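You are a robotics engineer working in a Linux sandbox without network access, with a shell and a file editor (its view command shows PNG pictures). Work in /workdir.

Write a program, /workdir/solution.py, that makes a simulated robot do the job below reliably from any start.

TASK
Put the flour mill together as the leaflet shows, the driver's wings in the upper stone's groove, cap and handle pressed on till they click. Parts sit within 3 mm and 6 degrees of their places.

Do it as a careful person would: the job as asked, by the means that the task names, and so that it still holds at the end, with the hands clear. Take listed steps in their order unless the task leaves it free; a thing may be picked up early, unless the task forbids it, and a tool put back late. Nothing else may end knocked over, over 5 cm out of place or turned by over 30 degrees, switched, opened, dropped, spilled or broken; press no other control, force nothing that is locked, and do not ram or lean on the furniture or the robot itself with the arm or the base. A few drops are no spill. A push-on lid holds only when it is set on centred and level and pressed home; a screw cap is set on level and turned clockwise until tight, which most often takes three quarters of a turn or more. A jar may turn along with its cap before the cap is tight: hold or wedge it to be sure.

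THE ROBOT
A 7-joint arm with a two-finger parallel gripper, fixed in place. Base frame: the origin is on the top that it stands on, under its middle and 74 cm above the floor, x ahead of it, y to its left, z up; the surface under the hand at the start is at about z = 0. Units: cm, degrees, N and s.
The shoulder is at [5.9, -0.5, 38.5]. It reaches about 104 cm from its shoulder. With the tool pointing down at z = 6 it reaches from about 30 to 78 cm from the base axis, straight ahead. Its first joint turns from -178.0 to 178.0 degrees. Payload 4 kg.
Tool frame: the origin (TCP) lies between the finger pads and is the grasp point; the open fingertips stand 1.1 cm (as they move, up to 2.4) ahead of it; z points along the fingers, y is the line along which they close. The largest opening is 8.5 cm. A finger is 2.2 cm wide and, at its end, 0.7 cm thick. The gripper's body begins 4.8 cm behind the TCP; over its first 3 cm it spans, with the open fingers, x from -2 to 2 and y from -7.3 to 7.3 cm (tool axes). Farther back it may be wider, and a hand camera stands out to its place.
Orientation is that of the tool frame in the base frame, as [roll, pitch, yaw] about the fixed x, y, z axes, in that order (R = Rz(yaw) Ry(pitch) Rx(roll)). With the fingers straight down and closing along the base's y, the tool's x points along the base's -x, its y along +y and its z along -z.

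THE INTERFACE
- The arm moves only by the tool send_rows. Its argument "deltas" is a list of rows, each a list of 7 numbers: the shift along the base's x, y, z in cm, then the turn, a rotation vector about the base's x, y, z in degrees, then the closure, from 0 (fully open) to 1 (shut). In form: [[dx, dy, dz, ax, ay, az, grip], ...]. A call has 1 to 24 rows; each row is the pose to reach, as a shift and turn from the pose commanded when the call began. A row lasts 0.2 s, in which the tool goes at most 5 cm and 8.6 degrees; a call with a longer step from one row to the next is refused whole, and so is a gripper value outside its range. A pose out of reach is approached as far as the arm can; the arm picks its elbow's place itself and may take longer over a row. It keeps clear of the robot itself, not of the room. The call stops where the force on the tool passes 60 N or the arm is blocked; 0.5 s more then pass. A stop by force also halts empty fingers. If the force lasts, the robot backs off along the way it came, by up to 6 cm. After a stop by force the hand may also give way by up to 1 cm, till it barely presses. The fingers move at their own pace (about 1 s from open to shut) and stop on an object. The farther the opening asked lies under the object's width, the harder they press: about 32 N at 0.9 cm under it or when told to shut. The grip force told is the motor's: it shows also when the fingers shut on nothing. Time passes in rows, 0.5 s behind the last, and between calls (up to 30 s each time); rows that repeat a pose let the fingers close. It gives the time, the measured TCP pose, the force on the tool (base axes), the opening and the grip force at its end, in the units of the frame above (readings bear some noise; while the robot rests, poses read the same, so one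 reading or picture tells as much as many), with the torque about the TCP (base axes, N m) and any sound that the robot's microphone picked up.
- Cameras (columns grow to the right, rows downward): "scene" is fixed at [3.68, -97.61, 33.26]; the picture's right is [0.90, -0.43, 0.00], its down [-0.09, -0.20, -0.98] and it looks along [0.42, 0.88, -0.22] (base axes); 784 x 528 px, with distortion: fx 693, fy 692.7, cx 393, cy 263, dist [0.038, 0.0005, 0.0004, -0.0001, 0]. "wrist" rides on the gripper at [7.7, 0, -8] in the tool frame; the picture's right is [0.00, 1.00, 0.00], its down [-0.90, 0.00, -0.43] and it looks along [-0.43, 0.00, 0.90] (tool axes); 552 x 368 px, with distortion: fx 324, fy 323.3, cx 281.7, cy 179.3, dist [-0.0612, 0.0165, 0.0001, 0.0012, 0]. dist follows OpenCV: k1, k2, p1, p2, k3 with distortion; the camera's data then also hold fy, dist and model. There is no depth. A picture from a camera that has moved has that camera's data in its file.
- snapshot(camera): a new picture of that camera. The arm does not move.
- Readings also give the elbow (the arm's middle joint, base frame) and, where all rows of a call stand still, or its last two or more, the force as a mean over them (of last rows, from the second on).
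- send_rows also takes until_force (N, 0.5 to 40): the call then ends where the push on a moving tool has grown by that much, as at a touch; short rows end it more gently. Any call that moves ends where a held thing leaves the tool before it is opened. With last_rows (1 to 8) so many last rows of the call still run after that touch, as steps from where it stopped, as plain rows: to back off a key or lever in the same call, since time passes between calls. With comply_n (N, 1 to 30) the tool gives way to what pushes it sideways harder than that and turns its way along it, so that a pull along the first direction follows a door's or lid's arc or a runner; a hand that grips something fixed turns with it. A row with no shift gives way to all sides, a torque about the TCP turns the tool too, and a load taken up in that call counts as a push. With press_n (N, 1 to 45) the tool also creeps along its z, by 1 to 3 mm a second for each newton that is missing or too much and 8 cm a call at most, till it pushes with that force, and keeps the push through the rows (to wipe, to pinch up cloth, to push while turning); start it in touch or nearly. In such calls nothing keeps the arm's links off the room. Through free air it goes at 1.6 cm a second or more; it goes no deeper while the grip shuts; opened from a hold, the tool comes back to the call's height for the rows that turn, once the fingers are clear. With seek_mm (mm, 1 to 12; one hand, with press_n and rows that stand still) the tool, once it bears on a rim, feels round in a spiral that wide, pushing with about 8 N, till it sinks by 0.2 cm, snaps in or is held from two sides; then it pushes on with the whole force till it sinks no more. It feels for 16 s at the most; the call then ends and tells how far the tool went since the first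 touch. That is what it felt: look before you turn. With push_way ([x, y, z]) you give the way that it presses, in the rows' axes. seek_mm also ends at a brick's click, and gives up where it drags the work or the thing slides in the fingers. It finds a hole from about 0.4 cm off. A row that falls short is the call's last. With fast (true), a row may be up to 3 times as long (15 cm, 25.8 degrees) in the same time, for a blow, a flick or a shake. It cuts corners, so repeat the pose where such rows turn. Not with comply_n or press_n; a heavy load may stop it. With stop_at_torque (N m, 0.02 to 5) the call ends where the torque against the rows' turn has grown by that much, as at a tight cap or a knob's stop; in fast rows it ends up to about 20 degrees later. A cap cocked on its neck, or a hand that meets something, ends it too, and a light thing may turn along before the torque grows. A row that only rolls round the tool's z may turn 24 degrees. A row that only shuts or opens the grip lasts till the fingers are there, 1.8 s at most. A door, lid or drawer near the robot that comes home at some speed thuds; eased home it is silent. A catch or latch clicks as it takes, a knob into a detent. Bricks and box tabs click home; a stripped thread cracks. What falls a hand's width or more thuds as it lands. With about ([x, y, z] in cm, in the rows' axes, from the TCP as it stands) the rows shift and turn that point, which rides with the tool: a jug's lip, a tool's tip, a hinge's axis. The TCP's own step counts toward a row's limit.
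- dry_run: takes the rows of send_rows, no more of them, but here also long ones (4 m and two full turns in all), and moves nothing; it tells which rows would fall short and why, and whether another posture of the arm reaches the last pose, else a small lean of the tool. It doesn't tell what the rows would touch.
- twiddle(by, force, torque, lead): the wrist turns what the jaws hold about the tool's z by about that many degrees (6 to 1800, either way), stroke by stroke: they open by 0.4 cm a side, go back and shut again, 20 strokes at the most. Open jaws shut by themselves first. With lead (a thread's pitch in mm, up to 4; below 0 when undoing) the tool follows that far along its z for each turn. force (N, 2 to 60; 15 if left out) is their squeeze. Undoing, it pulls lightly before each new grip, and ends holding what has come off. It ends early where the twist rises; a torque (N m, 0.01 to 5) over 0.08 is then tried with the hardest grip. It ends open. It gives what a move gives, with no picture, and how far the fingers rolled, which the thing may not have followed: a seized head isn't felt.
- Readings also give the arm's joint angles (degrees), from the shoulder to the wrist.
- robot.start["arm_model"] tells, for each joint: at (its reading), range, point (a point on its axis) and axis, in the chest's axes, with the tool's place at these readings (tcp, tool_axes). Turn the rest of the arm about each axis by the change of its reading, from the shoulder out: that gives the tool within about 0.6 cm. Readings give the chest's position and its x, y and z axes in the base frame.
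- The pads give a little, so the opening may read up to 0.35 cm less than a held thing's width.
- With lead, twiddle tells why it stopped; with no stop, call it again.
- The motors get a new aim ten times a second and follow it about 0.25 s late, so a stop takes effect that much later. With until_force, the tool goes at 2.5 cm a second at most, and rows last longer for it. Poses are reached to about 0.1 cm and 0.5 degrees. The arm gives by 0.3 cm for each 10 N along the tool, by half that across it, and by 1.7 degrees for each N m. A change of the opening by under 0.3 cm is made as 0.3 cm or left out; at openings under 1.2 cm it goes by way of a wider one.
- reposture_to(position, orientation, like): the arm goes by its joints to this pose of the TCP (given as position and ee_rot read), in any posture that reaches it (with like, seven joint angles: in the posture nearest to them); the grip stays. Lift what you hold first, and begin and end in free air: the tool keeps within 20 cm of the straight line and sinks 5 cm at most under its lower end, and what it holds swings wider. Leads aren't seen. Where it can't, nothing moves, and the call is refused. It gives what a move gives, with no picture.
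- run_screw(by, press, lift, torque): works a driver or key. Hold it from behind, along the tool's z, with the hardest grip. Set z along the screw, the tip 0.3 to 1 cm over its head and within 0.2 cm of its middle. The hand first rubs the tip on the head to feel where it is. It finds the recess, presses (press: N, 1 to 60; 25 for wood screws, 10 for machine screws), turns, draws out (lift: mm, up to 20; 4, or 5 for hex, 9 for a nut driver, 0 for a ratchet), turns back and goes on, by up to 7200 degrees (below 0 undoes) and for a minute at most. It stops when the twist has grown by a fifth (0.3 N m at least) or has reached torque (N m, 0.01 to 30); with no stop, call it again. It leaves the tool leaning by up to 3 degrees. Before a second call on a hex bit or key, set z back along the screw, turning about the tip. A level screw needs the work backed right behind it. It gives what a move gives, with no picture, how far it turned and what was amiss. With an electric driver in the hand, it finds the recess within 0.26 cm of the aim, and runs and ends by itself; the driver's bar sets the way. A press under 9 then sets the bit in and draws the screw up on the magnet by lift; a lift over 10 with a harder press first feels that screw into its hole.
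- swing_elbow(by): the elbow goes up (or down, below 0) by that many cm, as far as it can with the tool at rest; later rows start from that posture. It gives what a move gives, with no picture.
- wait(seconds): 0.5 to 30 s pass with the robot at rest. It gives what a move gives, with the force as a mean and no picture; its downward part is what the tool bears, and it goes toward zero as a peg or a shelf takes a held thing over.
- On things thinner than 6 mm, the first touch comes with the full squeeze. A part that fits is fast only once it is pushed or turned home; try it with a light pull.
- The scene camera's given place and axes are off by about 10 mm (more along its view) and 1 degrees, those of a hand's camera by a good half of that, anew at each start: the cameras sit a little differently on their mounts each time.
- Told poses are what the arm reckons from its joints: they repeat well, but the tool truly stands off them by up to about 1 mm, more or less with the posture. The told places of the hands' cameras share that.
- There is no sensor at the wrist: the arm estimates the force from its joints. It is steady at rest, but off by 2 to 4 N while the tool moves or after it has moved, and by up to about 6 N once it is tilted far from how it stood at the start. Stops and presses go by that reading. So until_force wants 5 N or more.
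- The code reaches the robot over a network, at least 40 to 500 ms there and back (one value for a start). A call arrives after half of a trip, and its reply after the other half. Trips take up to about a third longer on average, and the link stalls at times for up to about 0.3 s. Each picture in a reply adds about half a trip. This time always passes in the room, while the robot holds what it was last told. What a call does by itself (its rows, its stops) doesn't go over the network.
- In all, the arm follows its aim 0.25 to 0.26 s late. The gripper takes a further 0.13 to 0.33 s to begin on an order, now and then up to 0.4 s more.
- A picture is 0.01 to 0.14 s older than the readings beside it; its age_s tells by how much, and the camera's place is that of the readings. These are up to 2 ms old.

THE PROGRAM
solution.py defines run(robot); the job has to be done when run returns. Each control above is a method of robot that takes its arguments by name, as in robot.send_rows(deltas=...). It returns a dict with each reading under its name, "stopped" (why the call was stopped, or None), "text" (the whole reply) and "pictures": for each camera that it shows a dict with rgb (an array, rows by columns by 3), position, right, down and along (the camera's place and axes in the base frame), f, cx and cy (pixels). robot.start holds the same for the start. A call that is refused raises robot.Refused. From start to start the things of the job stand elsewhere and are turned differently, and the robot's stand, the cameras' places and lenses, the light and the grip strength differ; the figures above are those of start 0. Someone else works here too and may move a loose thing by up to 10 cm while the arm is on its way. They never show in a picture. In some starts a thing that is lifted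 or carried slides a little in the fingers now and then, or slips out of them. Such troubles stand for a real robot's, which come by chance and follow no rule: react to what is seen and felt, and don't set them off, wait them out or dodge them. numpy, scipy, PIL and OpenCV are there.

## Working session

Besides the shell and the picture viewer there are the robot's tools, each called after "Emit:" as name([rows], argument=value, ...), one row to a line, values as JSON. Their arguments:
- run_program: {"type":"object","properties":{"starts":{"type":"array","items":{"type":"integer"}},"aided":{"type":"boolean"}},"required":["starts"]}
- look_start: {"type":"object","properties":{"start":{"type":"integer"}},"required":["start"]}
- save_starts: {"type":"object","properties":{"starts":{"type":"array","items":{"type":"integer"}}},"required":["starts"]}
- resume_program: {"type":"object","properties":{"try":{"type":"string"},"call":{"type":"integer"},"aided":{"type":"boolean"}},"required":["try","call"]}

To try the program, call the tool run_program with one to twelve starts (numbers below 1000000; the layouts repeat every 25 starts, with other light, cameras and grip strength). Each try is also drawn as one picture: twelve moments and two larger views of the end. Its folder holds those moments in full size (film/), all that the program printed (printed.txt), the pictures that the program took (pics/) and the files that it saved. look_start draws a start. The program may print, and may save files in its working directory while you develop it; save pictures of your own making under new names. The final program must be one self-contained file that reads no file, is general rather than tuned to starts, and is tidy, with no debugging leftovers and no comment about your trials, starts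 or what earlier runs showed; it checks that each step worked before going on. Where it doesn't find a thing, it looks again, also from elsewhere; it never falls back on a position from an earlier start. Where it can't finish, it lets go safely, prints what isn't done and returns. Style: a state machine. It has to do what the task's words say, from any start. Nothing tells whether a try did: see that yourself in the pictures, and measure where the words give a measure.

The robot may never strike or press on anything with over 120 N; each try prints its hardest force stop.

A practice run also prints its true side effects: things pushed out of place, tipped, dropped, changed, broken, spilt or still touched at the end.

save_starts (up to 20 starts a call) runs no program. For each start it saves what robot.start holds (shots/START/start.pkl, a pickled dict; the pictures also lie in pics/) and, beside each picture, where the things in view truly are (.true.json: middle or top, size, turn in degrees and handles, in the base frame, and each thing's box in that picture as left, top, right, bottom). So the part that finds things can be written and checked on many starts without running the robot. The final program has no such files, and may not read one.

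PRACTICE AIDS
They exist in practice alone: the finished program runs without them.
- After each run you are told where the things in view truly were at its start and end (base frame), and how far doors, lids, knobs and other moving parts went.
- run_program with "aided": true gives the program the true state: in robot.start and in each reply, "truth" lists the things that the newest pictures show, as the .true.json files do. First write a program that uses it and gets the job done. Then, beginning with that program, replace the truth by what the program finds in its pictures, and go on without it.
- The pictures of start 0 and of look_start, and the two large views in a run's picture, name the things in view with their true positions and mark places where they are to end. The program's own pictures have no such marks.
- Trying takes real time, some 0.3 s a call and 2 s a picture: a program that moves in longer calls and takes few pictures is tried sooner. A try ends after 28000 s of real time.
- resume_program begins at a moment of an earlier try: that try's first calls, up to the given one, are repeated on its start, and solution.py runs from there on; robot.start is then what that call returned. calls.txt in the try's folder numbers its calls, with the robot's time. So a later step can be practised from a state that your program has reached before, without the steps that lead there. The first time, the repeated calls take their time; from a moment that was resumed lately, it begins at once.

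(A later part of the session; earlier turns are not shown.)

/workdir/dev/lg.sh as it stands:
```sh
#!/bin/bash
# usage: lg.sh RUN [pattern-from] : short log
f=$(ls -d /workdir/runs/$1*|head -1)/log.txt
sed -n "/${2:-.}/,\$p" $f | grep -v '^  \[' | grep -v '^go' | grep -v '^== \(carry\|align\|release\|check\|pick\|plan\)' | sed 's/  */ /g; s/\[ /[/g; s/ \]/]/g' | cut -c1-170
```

```bash
cd /workdir && cat src/n_job.py
```

```text
# ----------------------------------------------------------------------------
# The job, as a state machine
# ----------------------------------------------------------------------------

# seat: the part's pose in the mill's frame. entry: how far from the seat it first meets anything.
# guide: the part that it has to line up with there. bed: the part that it lines up with in the end.
# short: how far from the seat the fingers take it. snug: within that of the seat, a touch means that it is on.
# finish: the state that brings it home once it is let go. way: the side from which it comes.
Step = namedtuple("Step", "name seat entry guide bed short snug finish way", defaults=(0.0, 0.35, "check", Z))
SPINDLE_FOOT = 4.0
SPINDLE_TIP = SPINDLE_FOOT + SPINDLE_LENGTH


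def threaded(name, height, guide, bed, **more):
    return Step(name, shift(z=height), SPINDLE_TIP - height, guide, bed, **more)


STEPS = [
    Step("bed stone", shift(z=DECK), BUSH_TOP - DECK, "housing", "housing"),
    Step("runner stone", shift(z=DECK + STONE), 0.0, "housing", "housing"),
    Step("spindle", shift(z=SPINDLE_FOOT), DECK + 2 * STONE - SPINDLE_FOOT, "housing", "housing"),
    threaded("driver", 9.8, "spindle", "runner stone"),
    threaded("spring", 12.2, "spindle", "driver"),
    threaded("hoop", DECK, "housing", "runner stone", short=2.2, snug=4.7, finish="rock"),
    threaded("hopper", 11.0, "hoop", "hoop"),
    threaded("bar", 14.9, "spindle", "hopper"),
    threaded("crank", 16.6, "spindle", "bar"),
    threaded("cap", 18.2, "spindle", "spindle", snug=0.8, finish="click"),
    Step("handle", shift(PIN_AT, 0, 17.4), PIN_TOP - 0.8, "crank", "crank", snug=0.8, finish="click"),
    Step("drawer", shift(0, FRONT, SILL), 7.8, "housing", "housing", short=2.9, snug=3.5, finish="shut", way=-Y),
]
HOVER, SLIDE, TOUCH = 1.3, 2.0, 7.0
MOST_SETBACKS, MOST_PECKS, MOST_PUSHES = 4, 14, 24


class Job(Scout):
    """Each state is a method that does one thing, checks it, and names the next state."""

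    def __init__(self, robot):
        super().__init__(robot)
        self.done = []
        self.setbacks = 0
        self.shunned = []
        self.grip = self.source = self.target = None
        self.parking = False
        self.turned, self.drop = np.eye(4), 0.0

    @property
    def step(self):
        return STEPS[len(self.done)]

    @property
    def entry(self):
        return 0.0 if self.parking else self.step.entry

    @property
    def way(self):
        return Z if self.parking else self.world.at["housing"][:3, :3] @ self.step.way

    def run(self, state="start"):
        while state != "end":
            dbg("==", state, self.step.name if len(self.done) < len(STEPS) else ""); checkpoint(self, state)  #dbg
            try:
                state = getattr(self, state)()
            except (Setback, self.arm.robot.Refused) as setback:
                dbg("!! setback", state, setback)  #dbg
                self.setbacks += 1
                state = "recover" if self.setbacks <= MOST_SETBACKS else "give_up"

    def mill_frame(self, name):
        """The mill's frame as a seated part has it: moved to that part's axis at its top, and turned with it."""
        housing, part = self.world.at["housing"], PARTS[name]
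        local = inverse(housing) @ self.world.at[name]
        top = apply(local, (0, 0, part.shape.corners[:, 2].max()))
        return housing @ shift(*top[:2]) @ turn(z=wrap(heading(local[:3, 0]), part.period) if part.period else 0)

    def track(self, height):
        """The pose of the part on its way down, at a height over its seat."""
        if self.parking:
            return raised(self.target.at, height)
        step = self.step
        high = step.entry - 1.9
        low = max(high - 1.5, 0.3 * high)
        share = np.interp(height, (low, high), (0, 1)) if high > 0 else 1
        frame = between(self.mill_frame(step.bed), self.mill_frame(step.guide), share)
        return pose(self.way * height + Z * min(height / 10, 0.2) * (1 - self.way[2])) @ frame @ step.seat @ self.turned

    def height(self):
        """How far the held part is over its seat."""
        return (self.arm.tool @ self.in_hand - self.track(0))[:3, 3] @ self.way

    def on_mill(self, at):
        """Whether a part at this pose is over the place where it belongs."""
        seat = self.world.at["housing"] @ self.step.seat
        return np.linalg.norm(at[:2, 3] - seat[:2, 3]) < 2.5 and at[2, 3] > seat[2, 3] - 1.5

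    def holding(self):
        return abs(self.arm.opening - self.grip.width) < max(0.25, 0.15 * self.grip.width)

    def must_hold(self):
        if not self.holding():
            raise Setback("it is not in the fingers")

    def start(self):
        self.survey()
        return "locate"

    def locate(self):
        if len(self.done) >= LIMIT: return "end"  #dbg
        if len(self.done) == len(STEPS):
            return "end"
        name = self.step.name
        self.passed_over = ("housing", *self.done)
        if not (name in self.world.at and self.measure(name) or self.find(name)):
            raise Setback("it is not to be seen")
        return "plan"

    def plan(self):
        step, self.parking = self.step, False
        self.drop = 0.0 if self.on_mill(self.world.at[step.name]) else step.short
        goal = pose(self.way * self.drop) @ self.world.at["housing"] @ step.seat
        move = plan_move(self.world, step.name, goal, step.entry * self.way[2] + HOVER, self.shunned)
        if move is None:
            raise Setback("no grip will do")
        self.grip, self.source, self.target, self.parking = move
        self.turned, self.drop = (np.eye(4), 0.0) if self.parking else (inverse(goal) @ self.target.at, self.drop)
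        dbg("plan", self.grip.cost, self.grip.tool[:3, 3], self.source.cost, stance(self.source.tool), self.source.opening, self.target.cost, stance(self.target.tool), self.target.opening, self.parking)  #dbg
        return "pick"

    def pick(self):
        name, arm, grip = self.step.name, self.arm, self.grip
        shape, at = PARTS[name].shape, self.source.at
        up = way_up(self.source.tool)
        clear = self.entry + HOVER + SLIDE - (at[2, 3] - self.track(0)[2, 3]) if self.on_mill(at) else 0.0
        self.go(within_reach(pose(up * max(5.0, clear)) @ self.source.tool))
        arm.open_to(self.source.opening)
        views = self.screened([self.snap()], name)
        at = fit(shape, at, views, leeway((0.1, 0.1, 0.04), (0.3, 0.3, 1)), (3, 2, 1.5, 1, 1))[0]
        moves = lattice(2.0, 0.2)
        scores = likeness(shape, at, views, moves)
        dbg("before pick", likeness(shape, at, views), scores.max(), change(self.source.at, at)); show("pick", views, shape, at)  #dbg
        if scores[np.linalg.norm(moves, axis=1) < 0.3].max() < max(0.22, scores.max() - 0.08):
            raise Setback("it has moved")
        tool = at @ grip.tool
        if not (arm.line(pose(up * 3) @ tool, 1.0, until_force=12) and arm.line(tool, 0.3, until_force=9)):
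            if apart(arm.tool, tool) > 0.45:
                self.shunned.append(grip)
                raise Setback("the fingers met something")
        arm.open_to(0)
        off = apply(inverse(arm.tool), tool[:3, 3])
        dbg("gripped", arm.opening, grip.width, off)  #dbg
        if not self.holding():
            self.shunned.append(grip)
            raise Setback("the fingers did not close on it")
        self.held, self.in_hand = name, shift(off[0], 0, off[2]) @ inverse(grip.tool)
        arm.move_by(up * max(6.0, clear), 0.6)
        self.must_hold()
        return "carry"

    def see_held(self, earlier=()):
        """Finds how the part sits between the pads, from a new picture and earlier ones. Gives the picture."""
        part, view = PARTS[self.held], self.snap()
        self.must_hold()
        views = [each.taken_from(view.tool) for each in earlier] + self.screened([view], self.held)
        score, at = find_held(part, view.tool @ self.in_hand, self.grip, views)
        dbg("held", score, change(view.tool @ self.in_hand @ pose(self.grip.centre), at @ pose(self.grip.centre)), err(self.held, at)); show("held", views[-1:], part.shape, at)  #dbg
        self.in_hand = inverse(view.tool) @ at
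        return view

    def see_guide(self, views):
        """Sets the place of the guide right, by the pictures that also show the held part."""
        name, world = self.step.guide, self.world
        shape, before = PARTS[name].shape, world.at[name]
        if name == "spindle":
            self.see_spindle(views, 0.3)
        else:
            belief = leeway((0.08, 0.08, 0.02), (0.05, 0.05, 0.3))
            world.at[name] = fit(shape, before, self.screened(views, name), belief, (3, 2, 1.5, 1, 1))[0]
        dbg("guide", likeness(shape, world.at[name], views), change(before @ shift(z=shape.corners[:, 2].max()), world.at[name] @ shift(z=shape.corners[:, 2].max())), err(name, world.at[name])); show("guide", views[-1:], shape, world.at[name])  #dbg

    def see_spindle(self, views, lean):
        """Finds how the seated spindle leans and is turned."""
        shape, at = PARTS["spindle"].shape, self.world.at["spindle"]
        views, belief = self.screened(views, "spindle"), leeway((0.02, 0.02, 0.03), (lean, lean, 3 * lean))
        starts = [nudged(at, np.r_[0, 0, 0, step]) for step in lattice(1.5 * lean, 1.0)]
        fits = [fit(shape, start, views, belief, (3, 2, 1.5, 1, 1), STILL[0], at)[0] for start in starts]
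        self.world.at["spindle"] = max(fits, key=lambda at: likeness(shape, at, views)[0])

    def carry(self):
        self.go(within_reach(raised(self.track(self.entry + HOVER), SLIDE) @ inverse(self.in_hand)), 3.0)
        return "align"

    def align(self):
        views = [self.see_held()]
        for _ in range(3):
            self.arm.line(self.track(self.entry + HOVER) @ inverse(self.in_hand), 0.5)
            before = self.in_hand
            views = [views[-1], self.see_held(views[-1:])]
            if apart(before, self.in_hand) < 0.3:
                break
        if not self.parking:
            self.see_guide(views)
        self.arm.line(self.track(self.entry + 0.7) @ inverse(self.in_hand), 0.3, until_force=TOUCH)
        return "insert"

    def descend(self, down_to, aside):
        """Lowers the held part along its track, a little aside of it, till it touches. False if it did."""
        start = self.height()
        heights = np.linspace(start, down_to, 2 + int(abs(start - down_to) / 0.14))[1:]
        fading = np.clip((heights + 1) / start, 0, 1) if start > 1 else np.ones(len(heights))
        poses = [nudged(self.track(height), aside * share) for height, share in zip(heights, fading)]
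        free = self.arm.follow([at @ inverse(self.in_hand) for at in poses], until_force=TOUCH)
        dbg("  descend", free, self.height(), aside, self.arm.force, self.arm.clicks)  #dbg
        self.must_hold()
        return free

    def insert(self):
        """Lowers the part to its seat. Where it catches, lifts it a hair and tries again beside that place."""
        aside, pecks, caught, snug = np.zeros(6), 0, math.inf, 0.35 if self.parking else self.step.snug
        for _ in range(MOST_PECKS):
            if self.descend(self.drop or -1.0, aside) or self.height() < snug:
                return "release"
            if self.height() < caught - 0.4:
                pecks = 0
            if pecks % 8 == 0:
                self.see_held()
                if self.height() < snug or self.parking:
                    return "release"
            caught, pecks = self.height(), pecks + 1
            spread = (0.12 if caught > self.entry - 0.5 or self.held == "spindle" else 0.06) * math.sqrt(pecks)
            aside = np.r_[apply(swing(Z, self.way) @ turn(z=137.5 * pecks), (spread, 0, 0)),
                          Z * (0, 1, -1)[pecks % 3] * min(pecks / 2, 5) * max(self.way[2], 0.2)]
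            self.arm.move_by(self.way * 0.35, 0.35)
            self.arm.line(nudged(self.track(caught + 0.35), aside) @ inverse(self.in_hand), 0.3)
        raise Setback("it does not go in")

    def let_go(self):
        arm, name = self.arm, self.held
        self.world.at[name] = arm.tool @ self.in_hand
        arm.open_to(self.target.opening)
        self.held = None
        arm.move_by(way_up(arm.tool) * max(5.0, self.entry * self.way[2] + 1.0), 0.8)
        arm.open_to(FULL_OPENING)

    def release(self):
        self.let_go()
        return "locate" if self.parking else self.step.finish

    def proud(self):
        """How far from its seat the part is thought to be."""
        return (self.world.at[self.step.name] - self.track(0))[:3, 3] @ self.way

    def best_pushers(self, choices, opening):
        """Of several sets of tool poses, given in the frame of the seated part, the set that suits the arm best."""
        home, cloud, spin = self.track(0), self.world.cloud(self.step.name), self.arm.stance()[5]

        def cost(tool):
            return effort(tool) + 10 * max(1.0 - self.world.room(tool, opening, cloud), 0) + abs(stance(tool)[5] - spin) / 200

        return min(([home @ each for each in choice] for choice in choices), key=lambda tools: sum(map(cost, tools)))

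    def rock(self):
        """Works the snug hoop down over the stones, with the open fingertips on one side and the other in turn."""
        arm, edge = self.arm, shift(-1.1, 0, fingertip(FULL_OPENING))
        tools = self.best_pushers([[turn(z=yaw + side) @ shift(3.5, 0, 5.4) @ turn(y=25) @ edge @ turn(z=side + spin) @ DOWN
                                    for side in (0, 180)] for yaw in range(0, 180, 15) for spin in (0, 180)], FULL_OPENING)
        sides, gains, lead = [self.proud()] * 2, [1.0, 1.0], 1.0
        for k in range(MOST_PUSHES):
            side = k % 2
            self.go(raised(tools[side], max(sides) + 1.4))
            arm.line(raised(tools[side], max(min(sides) - lead, -1.1)), 0.3, until_force=36)
            height = (arm.tool - tools[side])[2, 3]
            dbg("  rock", height, arm.force)  #dbg
            gains[side], sides[side] = sides[side] - height, height
            lead += 0.2 * (gains[side] < 0.4)
            arm.move_by(Z * 2.5, 0.8)
            self.world.at["hoop"] = self.track(max(*sides, 0))
            if max(gains) < 0.15 and (max(sides) < 0.2 or lead > 2.2):
                break
        return "check"

    def click(self):
        """Presses the part home with the shut fingertips, harder each time, till it clicks."""
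        arm, top = self.arm, PARTS[self.step.name].shape.corners[:, 2].max()
        tool, = self.best_pushers([[shift(z=top + fingertip(0)) @ turn(z=yaw) @ DOWN] for yaw in range(0, 360, 15)], 0)
        arm.open_to(0)
        self.go(raised(tool, self.proud() + 1.4))
        clicks = arm.clicks
        arm.line(raised(tool, -1.0), 0.2, until_force=TOUCH)
        dbg("  touch", (arm.tool - tool)[2, 3], arm.force, arm.clicks)  #dbg
        for force in (12, 20, 28, 36, 45):
            if arm.clicks == clicks:
                arm.follow([arm.aim] * 6, press_n=force)
                dbg("  press", force, (arm.tool - tool)[2, 3], arm.force, arm.clicks)  #dbg
        self.world.at[self.step.name] = self.track(max((arm.tool - tool)[2, 3], 0))
        arm.move_by(Z * 5, 0.8)
        arm.open_to(FULL_OPENING)
        return "check"

    def shut(self):
        """Pushes the drawer in by its knob, with the side of the shut fingers."""
        arm = self.arm
        tool, = self.best_pushers([[shift(0, -3.4, 0.7) @ turn(x=lean) @ turn(z=yaw) @ DOWN @ shift(z=-fingertip(0))]
                                   for lean in (0, 10, 20) for yaw in (-90, 90)], 0)
        arm.open_to(0)
        self.go(pose(self.way * (self.proud() + 1.6)) @ tool)
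        arm.line(pose(self.way * -0.8) @ tool, 0.2, until_force=TOUCH)
        dbg("  touch", (arm.tool - tool)[:3, 3] @ self.way, arm.force, arm.clicks)  #dbg
        self.world.at["drawer"] = self.track(max((arm.tool - tool)[:3, 3] @ self.way, 0))
        arm.move_by(self.way * 2, 0.8)
        arm.move_by(Z * 6)
        arm.open_to(FULL_OPENING)
        return "check"

    def check(self):
        """Looks whether the part sits in its place."""
        name, world = self.step.name, self.world
        shape, left_at = PARTS[name].shape, world.at[name]
        world.at[name] = seat = self.track(0)
        centre = apply(seat, shape.middle)
        if "spindle" in self.done + [name] and name != "drawer":
            centre = (centre + apply(world.at["spindle"], (0, 0, SPINDLE_LENGTH))) / 2
        views = self.screened(self.look(centre, 22, 38, 3, name), name)
        guesses = []
        for height in np.arange(0, self.entry + 1, 0.4):
            moves = lattice(0.6, 0.15)
            scores = likeness(shape, self.track(height), views, moves, 0.1)
            guesses.append((scores.max(), pose(moves[scores.argmax()]) @ self.track(height)))
        starts = [left_at, seat] + [at for _, at in sorted(guesses, key=lambda guess: -guess[0])[:2]]
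        fits = [fit(shape, at, views, leeway(0.3, 3), (3, 2, 2, 1.5, 1.5, 1, 1))[0] for at in starts]
        score, at = max(((likeness(shape, at, views)[0], at) for at in fits), key=lambda guess: guess[0])
        world.at[name] = at
        if "spindle" in self.done + [name]:
            self.see_spindle(views, 1.0)
            dbg("spindle", change(np.eye(4), inverse(world.at["housing"]) @ world.at["spindle"]), err("spindle", world.at["spindle"]))  #dbg
        dbg("check", score, self.misfit(self.step), err(name, at)); show("check", views, shape, at, [(PARTS["spindle"].shape, world.at["spindle"])])  #dbg
        if score < FOUND - 0.08:
            world.at[name] = left_at
            raise Setback("it is not on the mill")
        if not self.sits(self.step):
            self.setbacks += 1
            if self.setbacks > MOST_SETBACKS:
                return "give_up"
            started = np.linalg.norm(self.track(self.proud())[:3, 3] - at[:3, 3]) < 1.2 and self.proud() < self.step.snug
            return self.step.finish if started and self.step.finish != "check" else "plan"
        self.done.append(name)
        self.setbacks, self.shunned = 0, []
        world.pile = DECK + STONE * min(len(self.done), 2)
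        return "locate"

    def misfit(self, step):
        """How far a part's middle is beside and above its place, and how far the part is tipped and turned."""
        part = PARTS[step.name]
        local = inverse(self.world.at["housing"] @ step.seat) @ self.world.at[step.name]
        off = apply(local, part.shape.middle) - part.shape.middle
        turned = wrap(heading(local[:3, 0]), part.period) if part.period else 0.0
        return np.array([math.hypot(*off[:2]), off[2], angle(local[:3, 2], Z), turned])

    def sits(self, step):
        return (np.abs(self.misfit(step)) < (0.25, 0.28, 5, 5)).all()

    def recover(self):
        """Gets the hand clear after a setback, and goes on from what it has or has not in its fingers."""
        arm, name = self.arm, self.step.name
        if self.held and self.holding():
            if not self.parking and self.on_mill(arm.tool @ self.in_hand) and self.height() < self.step.snug:
                return "release"
            if self.way[2] < 0.5 and self.height() < self.entry + 0.5:
                arm.line(self.track(self.entry + HOVER) @ inverse(self.in_hand), 0.6, until_force=15)
            arm.move_by(Z * np.clip(self.entry + HOVER + SLIDE - self.height(), 2, 16), 0.6, until_force=15)
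            return "carry"
        fell_on_mill = False
        if self.held:
            at = arm.tool @ self.in_hand
            fell_on_mill, self.held = self.on_mill(at), None
            self.world.at[name] = raised(at, self.world.ledge(at[None, :3, 3])[0] - at[2, 3])
        if arm.opening < FULL_OPENING - 0.5:
            arm.open_to(max(arm.opening, min(self.grip.width + 0.8, FULL_OPENING)))
            arm.move_by(way_up(arm.tool) * 6, 0.8, until_force=15)
            arm.open_to(FULL_OPENING)
        return "check" if fell_on_mill else "locate"

    def give_up(self):
        print("Not done:", ", ".join(step.name for step in STEPS[len(self.done):]))
        return "end"


def run(robot):
    robot = REC[0] = Rec(robot)  #dbg
    if RESUME: return resume(robot)  #dbg
    Job(robot).run()
```

```bash
cd /workdir && dev/lg.sh 024 | grep -v "descend True" | head -150
```

```text
== insert hoop
 descend False 2.85 [0. 0. 0. 0. 0. 0.] [1.2 1.8 0.2] 0
== rock hoop
 rock 2.43 [-0.3 -0.8 10.2]
 rock 2.03 [-5.5 3.9 15.4]
 rock 1.68 [0.5 -0.1 11.2]
 rock 1.34 [-6.6 3.2 14.8]
 rock 0.9 [1.3 0.5 9.]
 rock 0.51 [-5.2 6.1 13.6]
 rock 0.04 [2. 1.4 7.6]
 rock -0.24 [-6.8 4.2 17.7]
 rock -0.17 [-4.5 -0.6 16.3]
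 rock -0.21 [-6.5 2.2 20.5]
 rock -0.19 [-1.8 0.7 16.]
spindle [0.09 0.01 3.99 -0.29 0.23 0.02] at [52.31 10.47 11.92] yaw 130.7 tilt 0.3 ERR [0.01 0.07 0.12] y-0.3 t0
check 0.4 [0.1 -0.02 0.06 0.] at [52.5 10.33 9.01] yaw -34.0 tilt 0.2 ERR [0. -0.07 0.11] y0.0 t0
== locate hopper
measure hopper 0.64 at [32.39 20.19 3.42] yaw -1.9 tilt 0.0 ERR [-0.01 -0.01 0.12] y0.0 t0
plan 1.2 [0.25 4.78 5.79] 0.06 [39.62 37.82 6.91 9.48 3.17 -71.5] 2.44 0.81 [14.88 51.97 16.91 8.91 4.45 -64.21] 1.74 False
before pick [0.52] 0.52 [0.02 -0.03 0.04 -0.07 0.11 0.08]
gripped 0.44 0.44 [0.07 -0.03 0.01]
held 0.49 [-0.07 0.11 0.06 0.06 0.09 0.19] at [52.45 10.42 25.4] yaw -49.0 tilt 0.3 ERR [0.05 -0.08 0.2] y0.0 t0
held 0.57 [-0.01 0.03 0.01 0.03 -0.01 0.31] at [52.5 10.39 23.35] yaw -49.2 tilt 0.2 ERR [0.1 -0.01 0.25] y0.0 t0
guide [0.4] [-0.01 -0.04 0. 0. -0. 0.] at [52.49 10.29 9.01] yaw -34.0 tilt 0.2 ERR [-0.01 -0.11 0.11] y0.0 t0
== insert hopper
 descend False 0.09 [0. 0. 0. 0. 0. 0.] [-0.9 0.4 -1.3] 0
spindle [0.09 0.01 3.96 -0.27 -0. 0.23] at [52.33 10.45 11.89] yaw 130.9 tilt 0.2 ERR [0.03 0.05 0.09] y-0.1 t0
check 0.61 [0.1 -0.06 0.09 0.] at [52.51 10.35 13.38] yaw -48.9 tilt 0.2 ERR [0.01 -0.05 0.08] y0.0 t0
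== locate bar
measure bar 0.66 at [49.44 32.7 1.99] yaw 138.1 tilt 0.0 ERR [0.04 -0. 0.09] y0.1 t0
plan 2.0 [0. 0. 3.25] 0.0 [36.97 54.37 4.39 0. 0. 101.11] 4.2 0.55 [12.65 47.59 18.28 -0.09 0.09 118.03] 4.2 False
before pick [0.56] 0.56 [-0.02 0.02 -0. 0.01 0.02 -0.02]
gripped 2.19 2.2 [-0.02 0.02 -0.]
held 0.52 [-0.02 -0.04 0.04 0. -0. 0.19] at [52.25 10.45 23.91] yaw 131.3 tilt 0.3 ERR [-0.05 0.05 0.21] y0.3 t0
held 0.58 [-0. 0. 0.01 0.09 0.08 -0.02] at [52.3 10.42 21.94] yaw 130.8 tilt 0.3 ERR [0. 0.02 0.24] y-0.2 t0
guide [0.] [0. 0. 0. 0. 0. 0.] at [52.33 10.45 11.89] yaw 130.9 tilt 0.2 ERR [0.03 0.05 0.09] y-0.1 t0
== insert bar
 descend False 0.05 [0. 0. 0. 0. 0. 0.] [-0.6 0.9 -0.9] 0
spindle [0.09 0.01 3.94 -0.2 -0.07 0.62] at [52.35 10.45 11.87] yaw 131.3 tilt 0.1 ERR [0.05 0.05 0.07] y0.3 t0
check 0.61 [0.12 -0.05 0.05 0.09] at [52.55 10.37 15.83] yaw 130.8 tilt 0.1 ERR [0.05 -0.03 0.03] y-0.2 t0
== locate crank
measure crank 0.56 at [37.34 34.3 2.6] yaw 47.9 tilt 0.0 ERR [0.04 -0.1 0.1] y-0.1 t0
plan 2.15 [0. 0. 2.95] 0.11 [47.55 42.45 4.09 -0. 0. -14.69] 4.34 0.03 [12.65 47.59 19.68 -0.09 0.09 103.03] 4.34 False
before pick [0.49] 0.49 [0.01 0.05 0. -0.02 0.03 -0.02]
gripped 2.4 2.34 [0.06 0. -0.01]
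held 0.48 [0.01 -0.06 0.06 -0.2 -0.16 0.94] at [49.6 13.37 24.56] yaw 132.2 tilt 0.5 ERR [-0.1 -0.03 0.16] y1.2 t0
held 0.56 [-0. 0. 0.01 -0.36 -0.25 0.] at [49.66 13.53 22.47] yaw 131.2 tilt 0.4 ERR [-0.04 0.03 0.17] y1.2 t-1
guide [0.08] [-0.02 -0.01 0. 0.04 -0.07 0.03] at [52.34 10.44 11.87] yaw 131.3 tilt 0.2 ERR [0.04 0.04 0.07] y0.3 t0
== insert crank
 descend False 0.09 [0. 0. 0. 0. 0. 0.] [0.4 0.7 1.2] 0
spindle [0.09 0.01 3.94 0.07 -1.05 0.55] at [52.46 10.37 11.87] yaw 131.2 tilt 1.0 ERR [-0.04 -0.03 0.07] y0.2 t0
check 0.47 [0.19 -0.01 0.43 -0.63] at [50. 13.4 18.16] yaw 130.1 tilt 0.3 ERR [-0. -0. 0.06] y0.1 t0
== locate cap
measure cap 0.8 at [38.96 30. 2.07] yaw 3.3 tilt 0.0 ERR [-0.04 -0.1 0.07] y0.0 t0
plan 1.2 [0. 0. 2.85] 0.08 [42.31 44.57 3.93 0. 0. 111.02] 4.18 0.1 [12.65 47.59 21.18 -0.09 0.09 28.02] 4.18 False
before pick [0.67] 0.67 [0.03 0.01 0. -0. 0. 0.01]
gripped 2.19 2.18 [-0.03 0.1 0.01]
held 0.51 [-0.02 0.02 0.01 0.19 0.1 -0.] at [52.58 10.37 24.04] yaw 41.2 tilt 0.3 ERR [-0.02 -0.03 0.04] y0.0 t0
held 0.56 [-0.09 -0.07 -0.14 0.46 -0.39 0.01] at [52.48 10.22 21.9] yaw 41.2 tilt 0.4 ERR [-0.12 -0.08 -0.1] y0.0 t0
guide [0.23] [0.02 0.04 -0. -0.15 0.06 0.02] at [52.47 10.39 11.87] yaw 131.2 tilt 1.0 ERR [-0.03 -0.01 0.07] y0.2 t-0
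== insert cap
 descend False 0.05 [0. 0. 0. 0. 0. 0.] [-0.4 2.4 1.8] 0
== click cap
 touch 0.09 [-1.4 2.3 2.1] 0
 press 12 0.04 [-2.3 2.3 12.] 0
 press 20 -0.01 [-4.1 1.6 19.9] 0
 press 28 -0.03 [-5.4 0.8 27.5] 0
 press 36 -0.04 [-5.7 1.2 34.7] 0
 press 45 -0.07 [-8.5 -0.2 46.1] 0
spindle [0.09 0.01 3.94 0.21 -0.97 0.57] at [52.47 10.39 11.87] yaw 131.2 tilt 1.0 ERR [-0.03 -0.11 0.07] y0.2 t-1
check 0.67 [0.33 0.1 1.04 0.] at [52.77 10.41 19.43] yaw 41.5 tilt 1.1 ERR [-0.03 -0.09 0.13] y0.0 t-1
== click cap
 touch -0.02 [-0.6 1.2 1.7] 0
 press 12 -0.03 [-2.2 0.8 13.2] 0
 press 20 -0.04 [-3. 1. 20.2] 0
 press 28 -0.03 [-3.9 0.6 27.4] 0
 press 36 -0.04 [-6.1 -0.1 35.8] 0
 press 45 -0.04 [-8.1 -1.1 45.1] 0
spindle [0.09 0.01 3.94 0.21 -0.97 0.57] at [52.47 10.39 11.87] yaw 131.2 tilt 1.0 ERR [-0.03 -0.01 0.07] y0.2 t-0
check 0.71 [0.25 0.02 0.77 0.] at [52.68 10.42 19.35] yaw 41.5 tilt 0.9 ERR [-0.02 0.02 0.05] y0.0 t-0
== locate handle
measure handle 0.55 at [44.74 45.96 1.26] yaw -10.5 tilt 85.0 ERR [0.04 -0.04 0.06] y0.0 t-0
plan 2.0 [-1.63 0. 4.29] 1.15 [49.07 58.47 3.06 5. -14.41 30.87] 4.6 3.05 [20.14 43.64 21.82 63.62 -28.91 -114.5] 4.6 False
before pick [0.56] 0.56 [0.01 0. 0.01 0. -0. -0.18]
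gripped 2.57 2.6 [0.01 0.01 -0.]
held 0.4 [0.02 -0.02 0.08 -0.18 -0.53 0.04] at [47.28 16.64 25.26] yaw 84.9 tilt 0.6 ERR [-0.02 -0.06 0.06] y0.0 t-0
held 0.46 [0. -0.01 0. -0.02 0.01 0.07] at [47.29 16.63 23.25] yaw 85.1 tilt 0.4 ERR [-0.01 -0.07 0.05] y0.0 t0
guide [0.25] [0.15 0.06 0.01 -0. -0. -0.04] at [50.16 13.46 18.18] yaw 130.0 tilt 0.3 ERR [0.06 -0.04 0.08] y0.0 t0
== insert handle
 descend False 0.19 [0. 0. 0. 0. 0. 0.] [-1.5 2.7 2.3] 0
== click handle
 touch 0.04 [-1.5 1.3 2.8] 0
 press 12 -0.1 [-3.1 2.8 12.5] 0
 press 20 -0.24 [-4.4 4.7 19.5] 0
 press 28 -0.3 [-6. 6.3 27.2] 0
 press 36 -0.43 [-7. 7.8 35.6] 0
 press 45 -0.48 [-8.4 9. 44.8] 0
spindle [0.09 0.01 3.94 0.21 -0.97 0.57] at [52.47 10.39 11.87] yaw 131.2 tilt 1.0 ERR [-0.03 -0.01 0.07] y2.2 t-0
check 0.6 [0.43 0.08 0.14 0.] at [47.5 16.77 19.91] yaw 84.8 tilt 0.0 ERR [0. -0.03 0.11] y0.0 t0
== click handle
 touch -0.07 [-0.6 3. 2.3] 0
 press 12 -0.14 [-3. 3.2 11.7] 0
 press 20 -0.27 [-4.2 4.5 19.3] 0
 press 28 -0.39 [-6.5 6.7 27.8] 0
 press 36 -0.47 [-7.5 7.8 35.6] 0
 press 45 -0.57 [-8.5 9.6 44.5] 0
spindle [0.09 0.01 3.94 0.21 -0.97 0.57] at [52.47 10.39 11.87] yaw 131.2 tilt 1.0 ERR [-0.03 0.09 0.07] y3.2 t-1
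check 0.61 [0.52 0.09 0.16 0.] at [47.61 16.7 19.91] yaw 85.2 tilt 0.1 ERR [0.01 0. 0.11] y0.0 t0
== click handle
 touch -0.05 [-0.4 2.1 1.8] 0
 press 12 -0.11 [-2.6 2.6 12.] 0
 press 20 -0.2 [-3.8 3.3 19.3] 0
 press 28 -0.29 [-5.1 5.8 26.6] 0
 press 36 -0.4 [-6.8 7. 35.7] 0
 press 45 -0.48 [-7.9 8.2 44.8] 0
spindle [0.09 0.01 3.94 0.21 -0.97 0.57] at [52.47 10.39 11.87] yaw 131.2 tilt 1.0 ERR [-0.03 0.09 0.07] y4.2 t-0
check 0.57 [0.6 0.08 0.22 0.] at [47.67 16.8 19.91] yaw 85.0 tilt 0.2 ERR [-0.03 0. 0.11] y0.0 t0
== click handle
 touch -0.07 [-0.5 0.6 0.6] 0
 press 12 -0.19 [-2.9 2.4 12.8] 0
 press 20 -0.26 [-4.1 3.8 19.1] 0
 press 28 -0.38 [-6.1 5.4 27.2] 0
 press 36 -0.49 [-7.1 6.6 34.9] 0
 press 45 -0.61 [-8.7 9. 45.7] 0
spindle [0.09 0.01 3.94 0.21 -0.97 0.57] at [52.47 10.39 11.87] yaw 131.2 tilt 1.0 ERR [-0.03 0.09 0.07] y5.2 t-0
check 0.64 [0.65 0.09 0.3 0.] at [47.72 16.82 19.91] yaw 85.0 tilt 0.2 ERR [-0.08 0.02 0.11] y0.0 t0
== click handle
 touch -0.05 [-0.9 0.9 1.1] 0
 press 12 -0.1 [-2.7 1.7 11.6] 0
 press 20 -0.19 [-4.6 2.8 19.7] 0
 press 28 -0.29 [-5.6 5. 26.7] 0
 press 36 -0.38 [-6.9 6.2 34.7] 0
 press 45 -0.48 [-9.6 7.6 44.6] 0
spindle [0.09 0.01 3.94 0.21 -0.97 0.57] at [52.47 10.39 11.87] yaw 131.2 tilt 1.0 ERR [-0.03 0.09 0.07] y6.2 t-1
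check 0.56 [0.78 0.1 0.18 0.] at [47.85 16.82 19.92] yaw 85.0 tilt 0.3 ERR [-0.05 -0.08 0.12] y0.0 t0
== give_up handle
```

```bash
cd /workdir && cat src/a_math.py src/b_shape.py src/c_parts.py
```

```text
import copy
import math
from collections import namedtuple
from functools import cached_property, lru_cache
from itertools import product

import cv2
import numpy as np
from scipy.linalg import block_diag
from scipy.spatial.transform import Rotation

# ----------------------------------------------------------------------------
# Poses: 4 x 4 matrices, in cm and degrees
# ----------------------------------------------------------------------------

X, Y, Z = np.eye(3)


def unit(v):
    v = np.asarray(v, float)
    return v / np.maximum(np.linalg.norm(v, axis=-1, keepdims=True), 1e-12)


def pose(place=(0, 0, 0), axes=None):
    out = np.eye(4)
    out[:3, 3] = place
    if axes is not None:
        out[:3, :3] = axes
    return out


def shift(x=0.0, y=0.0, z=0.0):
    return pose((x, y, z))


def turn(x=0.0, y=0.0, z=0.0):
    """The turn by a rotation vector."""
    return pose(axes=cv2.Rodrigues(np.radians([float(x), float(y), float(z)]))[0])


def inverse(a):
    return pose(-a[:3, :3].T @ a[:3, 3], a[:3, :3].T)


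def apply(a, points):
    return np.asarray(points, float) @ a[:3, :3].T + a[:3, 3]


def rotvec(a):
    return Rotation.from_matrix(a[:3, :3]).as_rotvec(degrees=True)


def nudged(a, step, about=None):
    """The pose a, turned by step[3:] about a point (its origin) and shifted by step[:3]."""
    about = a[:3, 3] if about is None else np.asarray(about, float)
    return pose(about + step[:3]) @ turn(*step[3:]) @ pose(-about) @ a


def change(a, b):
    """The step that takes the pose a to the pose b."""
    return np.r_[b[:3, 3] - a[:3, 3], rotvec(b @ inverse(a))]


def angle(u, v):
    return math.degrees(math.acos(max(-1.0, min(1.0, np.dot(u, v) / math.sqrt(np.dot(u, u) * np.dot(v, v) + 1e-24)))))


def heading(v):
    return math.degrees(math.atan2(v[1], v[0]))


def wrap(degrees, period=360.0):
    return (degrees + period / 2) % period - period / 2


def swing(u, v):
    """The least turn that takes the direction u to v."""
    return turn(*(unit(np.cross(u, v)) * angle(u, v)))


def apart(a, b):
    """How far two poses are from each other, with ten degrees for a centimetre."""
    return np.linalg.norm(change(a, b) * (1, 1, 1, 0.1, 0.1, 0.1))


def between(a, b, share):
    return nudged(a, change(a, b) * share)


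def raised(a, height):
    return shift(z=height) @ a


# ----------------------------------------------------------------------------
# Shapes
# ----------------------------------------------------------------------------

class Shape:
    """A body made of flat four-cornered faces, with the edges between them."""

    def __init__(self, corners, faces, stuff, edges, sides, marks):
        self.corners, self.faces, self.stuff = corners, faces, stuff
        self.edges, self.sides, self.marks = edges, sides, marks
        quads = corners[faces]
        across = np.cross(quads[:, 2] - quads[:, 0], quads[:, 3] - quads[:, 1])
        self.areas = np.linalg.norm(across, axis=1) / 2
        self.normals = unit(across)
        self.centres = quads.mean(1)
        self.offsets = (self.normals * self.centres).sum(1)
        bend = (self.normals[sides[:, 0]] * self.normals[sides[:, 1]]).sum(1)
        self.sharp = (bend < 0.88) & marks
        self.middle = (corners.min(0) + corners.max(0)) / 2
        self.radius = np.linalg.norm(corners - self.middle, axis=1).max()

    def __add__(self, other):
        corners, faces = len(self.corners), len(self.faces)
        return Shape(np.vstack([self.corners, other.corners]),
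                     np.vstack([self.faces, other.faces + corners]),
                     np.r_[self.stuff, other.stuff],
                     np.vstack([self.edges, other.edges + corners]),
                     np.vstack([self.sides, other.sides + faces]),
                     np.r_[self.marks, other.marks])

    def moved(self, by):
        return Shape(apply(by, self.corners), self.faces, self.stuff, self.edges, self.sides, self.marks)

    def scatter(self, count):
        """Points spread evenly over the surface."""
        k = np.arange(count) + 0.5
        face = np.searchsorted(np.cumsum(self.areas) / self.areas.sum(), k / count)
        u, v = (k * 0.7548777 % 1)[:, None], (k * 0.5698403 % 1)[:, None]
        q = self.corners[self.faces[face]]
        return (q[:, 0] * (1 - u) + q[:, 1] * u) * (1 - v) + (q[:, 3] * (1 - u) + q[:, 2] * u) * v

    @cached_property
    def specks(self):
        return self.scatter(30)

    @cached_property
    def cloud(self):
        """Points on the surface and the edges, close enough to keep a finger out."""
        spacing = max(0.3, math.sqrt(self.areas.sum() / 1500))
        rims = [np.linspace(a, b, 2 + int(np.linalg.norm(b - a) / spacing))
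                for a, b in self.corners[self.edges[self.sharp]]]
        return np.unique(np.vstack([self.scatter(int(self.areas.sum() / spacing ** 2))] + rims).round(2), axis=0)


def sweep(outline, profile, stuff, plain=()):
    """A closed profile of (scale, z) pairs, swept round an outline. Rings in plain show no edge."""
    n, m = len(outline), len(profile)
    corners = np.array([(x * r, y * r, z) for r, z in profile for x, y in outline], float)
    i, j = (a.ravel() for a in np.mgrid[:m, :n])
    here, beside, above = i * n + j, i * n + (j + 1) % n, (i + 1) % m * n + j
    faces = np.c_[here, beside, (i + 1) % m * n + (j + 1) % n, above]
    edges = np.r_[np.c_[here, beside], np.c_[here, above]]
    sides = np.r_[np.c_[here, (i - 1) % m * n + j], np.c_[here, i * n + (j - 1) % n]]
    radii = np.array([r for r, _ in profile])
    real = np.r_[radii[i] > 0, radii[i] + radii[(i + 1) % m] > 0]
    marks = np.r_[~np.isin(i, plain), np.ones(n * m, bool)]
    return Shape(corners, faces, np.full(n * m, stuff), edges[real], sides[real], marks[real])


def lathe(profile, stuff, count=32, plain=()):
    """A turned body; its profile of (radius, z) goes up on the outside."""
    turns = np.arange(count) * 2 * math.pi / count
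    return sweep(np.c_[np.cos(turns), np.sin(turns)], profile, stuff, plain)


def disc(radius, low, high, stuff):
    return lathe([(0, low), (radius, low), (radius, high), (0, high)], stuff, 24)


def box(xs, ys, zs, stuff):
    a, b = (xs[1] - xs[0]) / 2, (ys[1] - ys[0]) / 2
    body = sweep([(a, -b), (a, b), (-a, b), (-a, -b)], [(0, zs[0]), (1, zs[0]), (1, zs[1]), (0, zs[1])], stuff)
    return body.moved(shift(xs[0] + a, ys[0] + b))


def both(size):
    return -size / 2, size / 2


# ----------------------------------------------------------------------------
# The kit. Each part's origin is on its axis, at its foot, as it sits in the mill.
# The mill's frame: origin under the bush, x to the right, the drawer at -y.
# ----------------------------------------------------------------------------

WOOD, OAK, PINE, TIMBER, STEEL, MIRROR, COIL, IRON, SHADE, COPPER, BRASS, GRANITE, SANDSTONE, PAPER = range(14)
PRINT = 0.01

DECK, BUSH_TOP, FRONT, SILL = 6.2, 7.0, -9.5, 0.7
STONE, GROOVE = 2.2, 0.6
SPINDLE_LENGTH, SHOULDER = 15.6, 14.35
PIN_AT, PIN_TOP = 8.2, 2.9
BOARD = 1.0


def housing_shape():
    bush = lathe([(0.75, DECK), (1.7, DECK), (1.7, 6.58), (1.4, BUSH_TOP), (0.75, BUSH_TOP)], STEEL)
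    return (box(both(17), (FRONT, 7), (SILL, DECK), OAK) + box(both(17), (FRONT, 7), (0, SILL), SHADE) + bush
            + box(both(2.8), (-5.2, -4.2), (DECK, DECK + PRINT), SHADE)
            + box(both(5.65), (FRONT - PRINT, FRONT), (SILL, 4.25), SHADE))


def stone_shape(stuff):
    return lathe([(1.8, 0), (5, 0), (5, STONE), (1.8, STONE)], stuff, 48)


def runner_shape():
    stone = stone_shape(SANDSTONE)
    for ring in stone.corners.reshape(4, 48, 3):
        wall = math.asin(0.45 / ring[0, 0])
        half = np.r_[-0.98 * wall, 0.98 * wall, np.linspace(wall, math.pi - wall, 22)]
        ring[:, :2] = ring[0, 0] * np.c_[np.r_[np.cos(half), -np.cos(half)], np.r_[np.sin(half), -np.sin(half)]]
        ring[[0, 1, 24, 25], 2] = min(ring[0, 2], STONE - GROOVE)
    stone.stuff.reshape(4, 48)[2, [47, 0, 1, 23, 24, 25]] = SHADE
    stone.marks &= (stone.stuff[stone.sides] != SHADE).any(1)
    return stone.moved(np.eye(4))


def spindle_shape():
    return (lathe([(0, 0), (0.3, 0), (0.47, 0.3), (0.47, 5.6), (0, 5.6)], MIRROR, 16)
            + box(both(0.87), both(0.87), (5.6, SHOULDER), MIRROR)
            + lathe([(0, SHOULDER), (0.35, SHOULDER), (0.35, 15.37), (0.22, SPINDLE_LENGTH), (0, SPINDLE_LENGTH)],
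                    STEEL, 16))


def driver_shape():
    return (disc(1.18, 0, 2.4, IRON) + box(both(7.2), both(0.79), (0.2, 0.8), IRON)
            + box(both(0.93), both(0.93), (2.4, 2.4 + PRINT), MIRROR))


def hopper_shape():
    return lathe([(4.9, 0), (5.1, 0), (5.1, 0.6), (5.85, 0.6), (5.85, 0.8), (2.5, 0.81), (5, 3.3), (5, 4.6),
                  (4.7, 4.6), (4.7, 3.32), (1.98, 0.78), (1.98, 0.6), (4.9, 0.6)], COPPER, 40)


def bar_shape():
    foot = box((5.33, 5.7), both(1.75), (0, 0.7), IRON)
    return (box(both(11.4), both(2.2), (0.7, 1.7), IRON) + disc(0.71, 1.7, 1.7 + PRINT, MIRROR)
            + foot + foot.moved(turn(z=180)))


def crank_shape():
    pin = lathe([(0, 0.8), (0.39, 0.8), (0.39, 2.6), (0.26, PIN_TOP), (0, PIN_TOP)], STEEL, 16)
    return (disc(1.17, 0, 1.58, STEEL) + box((0.6, 9.2), both(1.55), (0, 0.8), STEEL) + pin.moved(shift(PIN_AT))
            + box(both(0.93), both(0.93), (1.58, 1.58 + PRINT), MIRROR))


def drawer_shape():
    walls = sweep([(1, -1), (1, 1), (-1, 1), (-1, -1)],
                  [(0, 0), (1, 0), (1, 3.17), (0.5, 3.17), (0.5, 0.4), (0, 0.4)], WOOD)
    side, inner = np.sign(walls.corners[:, :2]), np.abs(walls.corners[:, :1]) < 1
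    walls.corners[:, :2] = side * (np.array([2.8, 3.9]) - inner * np.where(side < 0, [0.38, PRINT], 0.38))
    knob = lathe([(0, 0.56), (0.48, 0.56), (0.48, 1.3), (0.88, 1.3), (0.88, 2.1), (0.7, 2.3), (0, 2.3)], IRON, 20)
    return (walls.moved(shift(y=3.9)) + box(both(6.6), (-0.56, 0), (0, 3.68), WOOD)
            + knob.moved(shift(z=2) @ turn(x=90)))


def cap_shape():
    return lathe([(0, 0), (1.09, 0), (1.09, 1.35), (0.99, 1.66), (0.57, 2), (0, 2)], BRASS, plain=(2, 3, 4))


def handle_shape():
    return lathe([(0, 0), (1, 0), (1.1, 2.12), (1.3, 3.4), (1.2, 4.2), (0.74, 4.6), (0, 4.6)], WOOD, plain=(2, 3, 4, 5))


def leaflet_shape():
    sheet = box(both(42), (0, 0.3), (0, 30.2), PAPER).moved(shift(0, -9.4, 0.4) @ turn(x=-30))
    return sheet + box(both(42), both(19.3), (0, 0.3), PAPER)


def pinch(centre, width, about=0, cost=0.0):
    """A place for the pads: they close along y through the centre, turned about the part's axis."""
    return turn(z=about) @ pose(centre), width, cost


class Part:
    """A thing's shape, the turn after which it looks the same (0: round), and the rolls at which it can lie."""

    def __init__(self, shape, period, rolls=(0,), pinches=()):
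        self.shape, self.period, self.pinches = shape, period, pinches
        self.turns = [turn(z=yaw) for yaw in range(0, 360, period or 15)]
        self.rests = []
        for roll in rolls:
            rolled = turn(x=roll) @ pose(-shape.middle)
            self.rests.append(shift(z=-apply(rolled, shape.corners)[:, 2].min()) @ rolled)


PARTS = {
    "housing": Part(housing_shape(), 360),
    "bed stone": Part(stone_shape(GRANITE), 0, (0,), [pinch((0, 3.21, 1.8), 3.58)]),
    "runner stone": Part(runner_shape(), 180, (0,), [pinch((0, 3.21, 1.8), 3.58, about, abs(about) / 100)
                                                     for about in range(-45, 46, 15)]),
    "spindle": Part(spindle_shape(), 90, (0, 90), [pinch((0, 0, 12.6), 0.87), pinch((0, 0, 9), 0.87, cost=1)]),
    "driver": Part(driver_shape(), 180, (0, 90, 180), [pinch((0, 0, 2.1), 2.36, about, abs(about) / 100)
                                                       for about in range(-45, 46, 15)]),
    "spring": Part(lathe([(0.82, 0), (1, 0), (1, 3.17), (0.82, 3.17)], COIL, 24), 0, (0, 90),
                   [pinch((0, 0, 2.7), 2.06)]),
    "hoop": Part(lathe([(5.2, 0.2), (5.4, 0), (5.85, 0), (5.85, 5.4), (5.4, 5.4), (5.2, 5.2)], WOOD, 48), 0, (0, 90),
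                 [pinch((0, 5.47, 5.2), 0.74)]),
    "hopper": Part(hopper_shape(), 0, (0, 103, 180), [pinch((0, 4.78, 4.35), 0.44)]),
    "bar": Part(bar_shape(), 180, (0, 90, 180), [pinch((0, 0, 1.5), 2.2), pinch((2.5, 0, 1.5), 2.2, cost=1)]),
    "crank": Part(crank_shape(), 360, (0, 90, -90, 140, -140),
                  [pinch((0, 0, 1.2), 2.34, about, abs(about) / 100) for about in range(-45, 46, 15)]
                  + [pinch((2.9, 0, 0.7), 1.55, cost=1.5), (shift(3.3, 0, 0.4) @ turn(x=90), 0.8, 0.5),
                     (shift(PIN_AT, 0, 1.9) @ turn(z=90), 0.78, 2.0), (shift(0, 0, 1.3) @ turn(z=90), 2.34, 2.0)]),
    "cap": Part(cap_shape(), 0, (0, 90, 180), [pinch((0, 0, 1.4), 2.18)]),
    "handle": Part(handle_shape(), 0, (0, 85, 180), [pinch((0, 0, 3.7), 2.6)]),
    "drawer": Part(drawer_shape(), 360, (0, 180), [(shift(0, 1.45, 2.2) @ turn(z=90), 5.6, 0.0)]),
    "board": Part(box(both(28), both(30), (0, BOARD), PINE), 180),
    "leaflet": Part(leaflet_shape(), 360),
}

# A board carries a socket, in which the spindle stands, and a peg.
SOCKET_AT = shift(6, 11, BOARD)
FITTINGS = (lathe([(0.6, 0), (1.3, 0), (1.3, 2.8), (0.6, 2.8)], MIRROR, 24)
            + disc(0.45, 0, 1.5, MIRROR).moved(shift(-2, -7)))
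ROBOT_STAND = (box(both(24), (-12, 22.5), (0, 10), IRON) + disc(4, 10, 80, IRON).moved(shift(-3, 17.5))
               + disc(7, 10, 45, IRON).moved(shift(2)))
```

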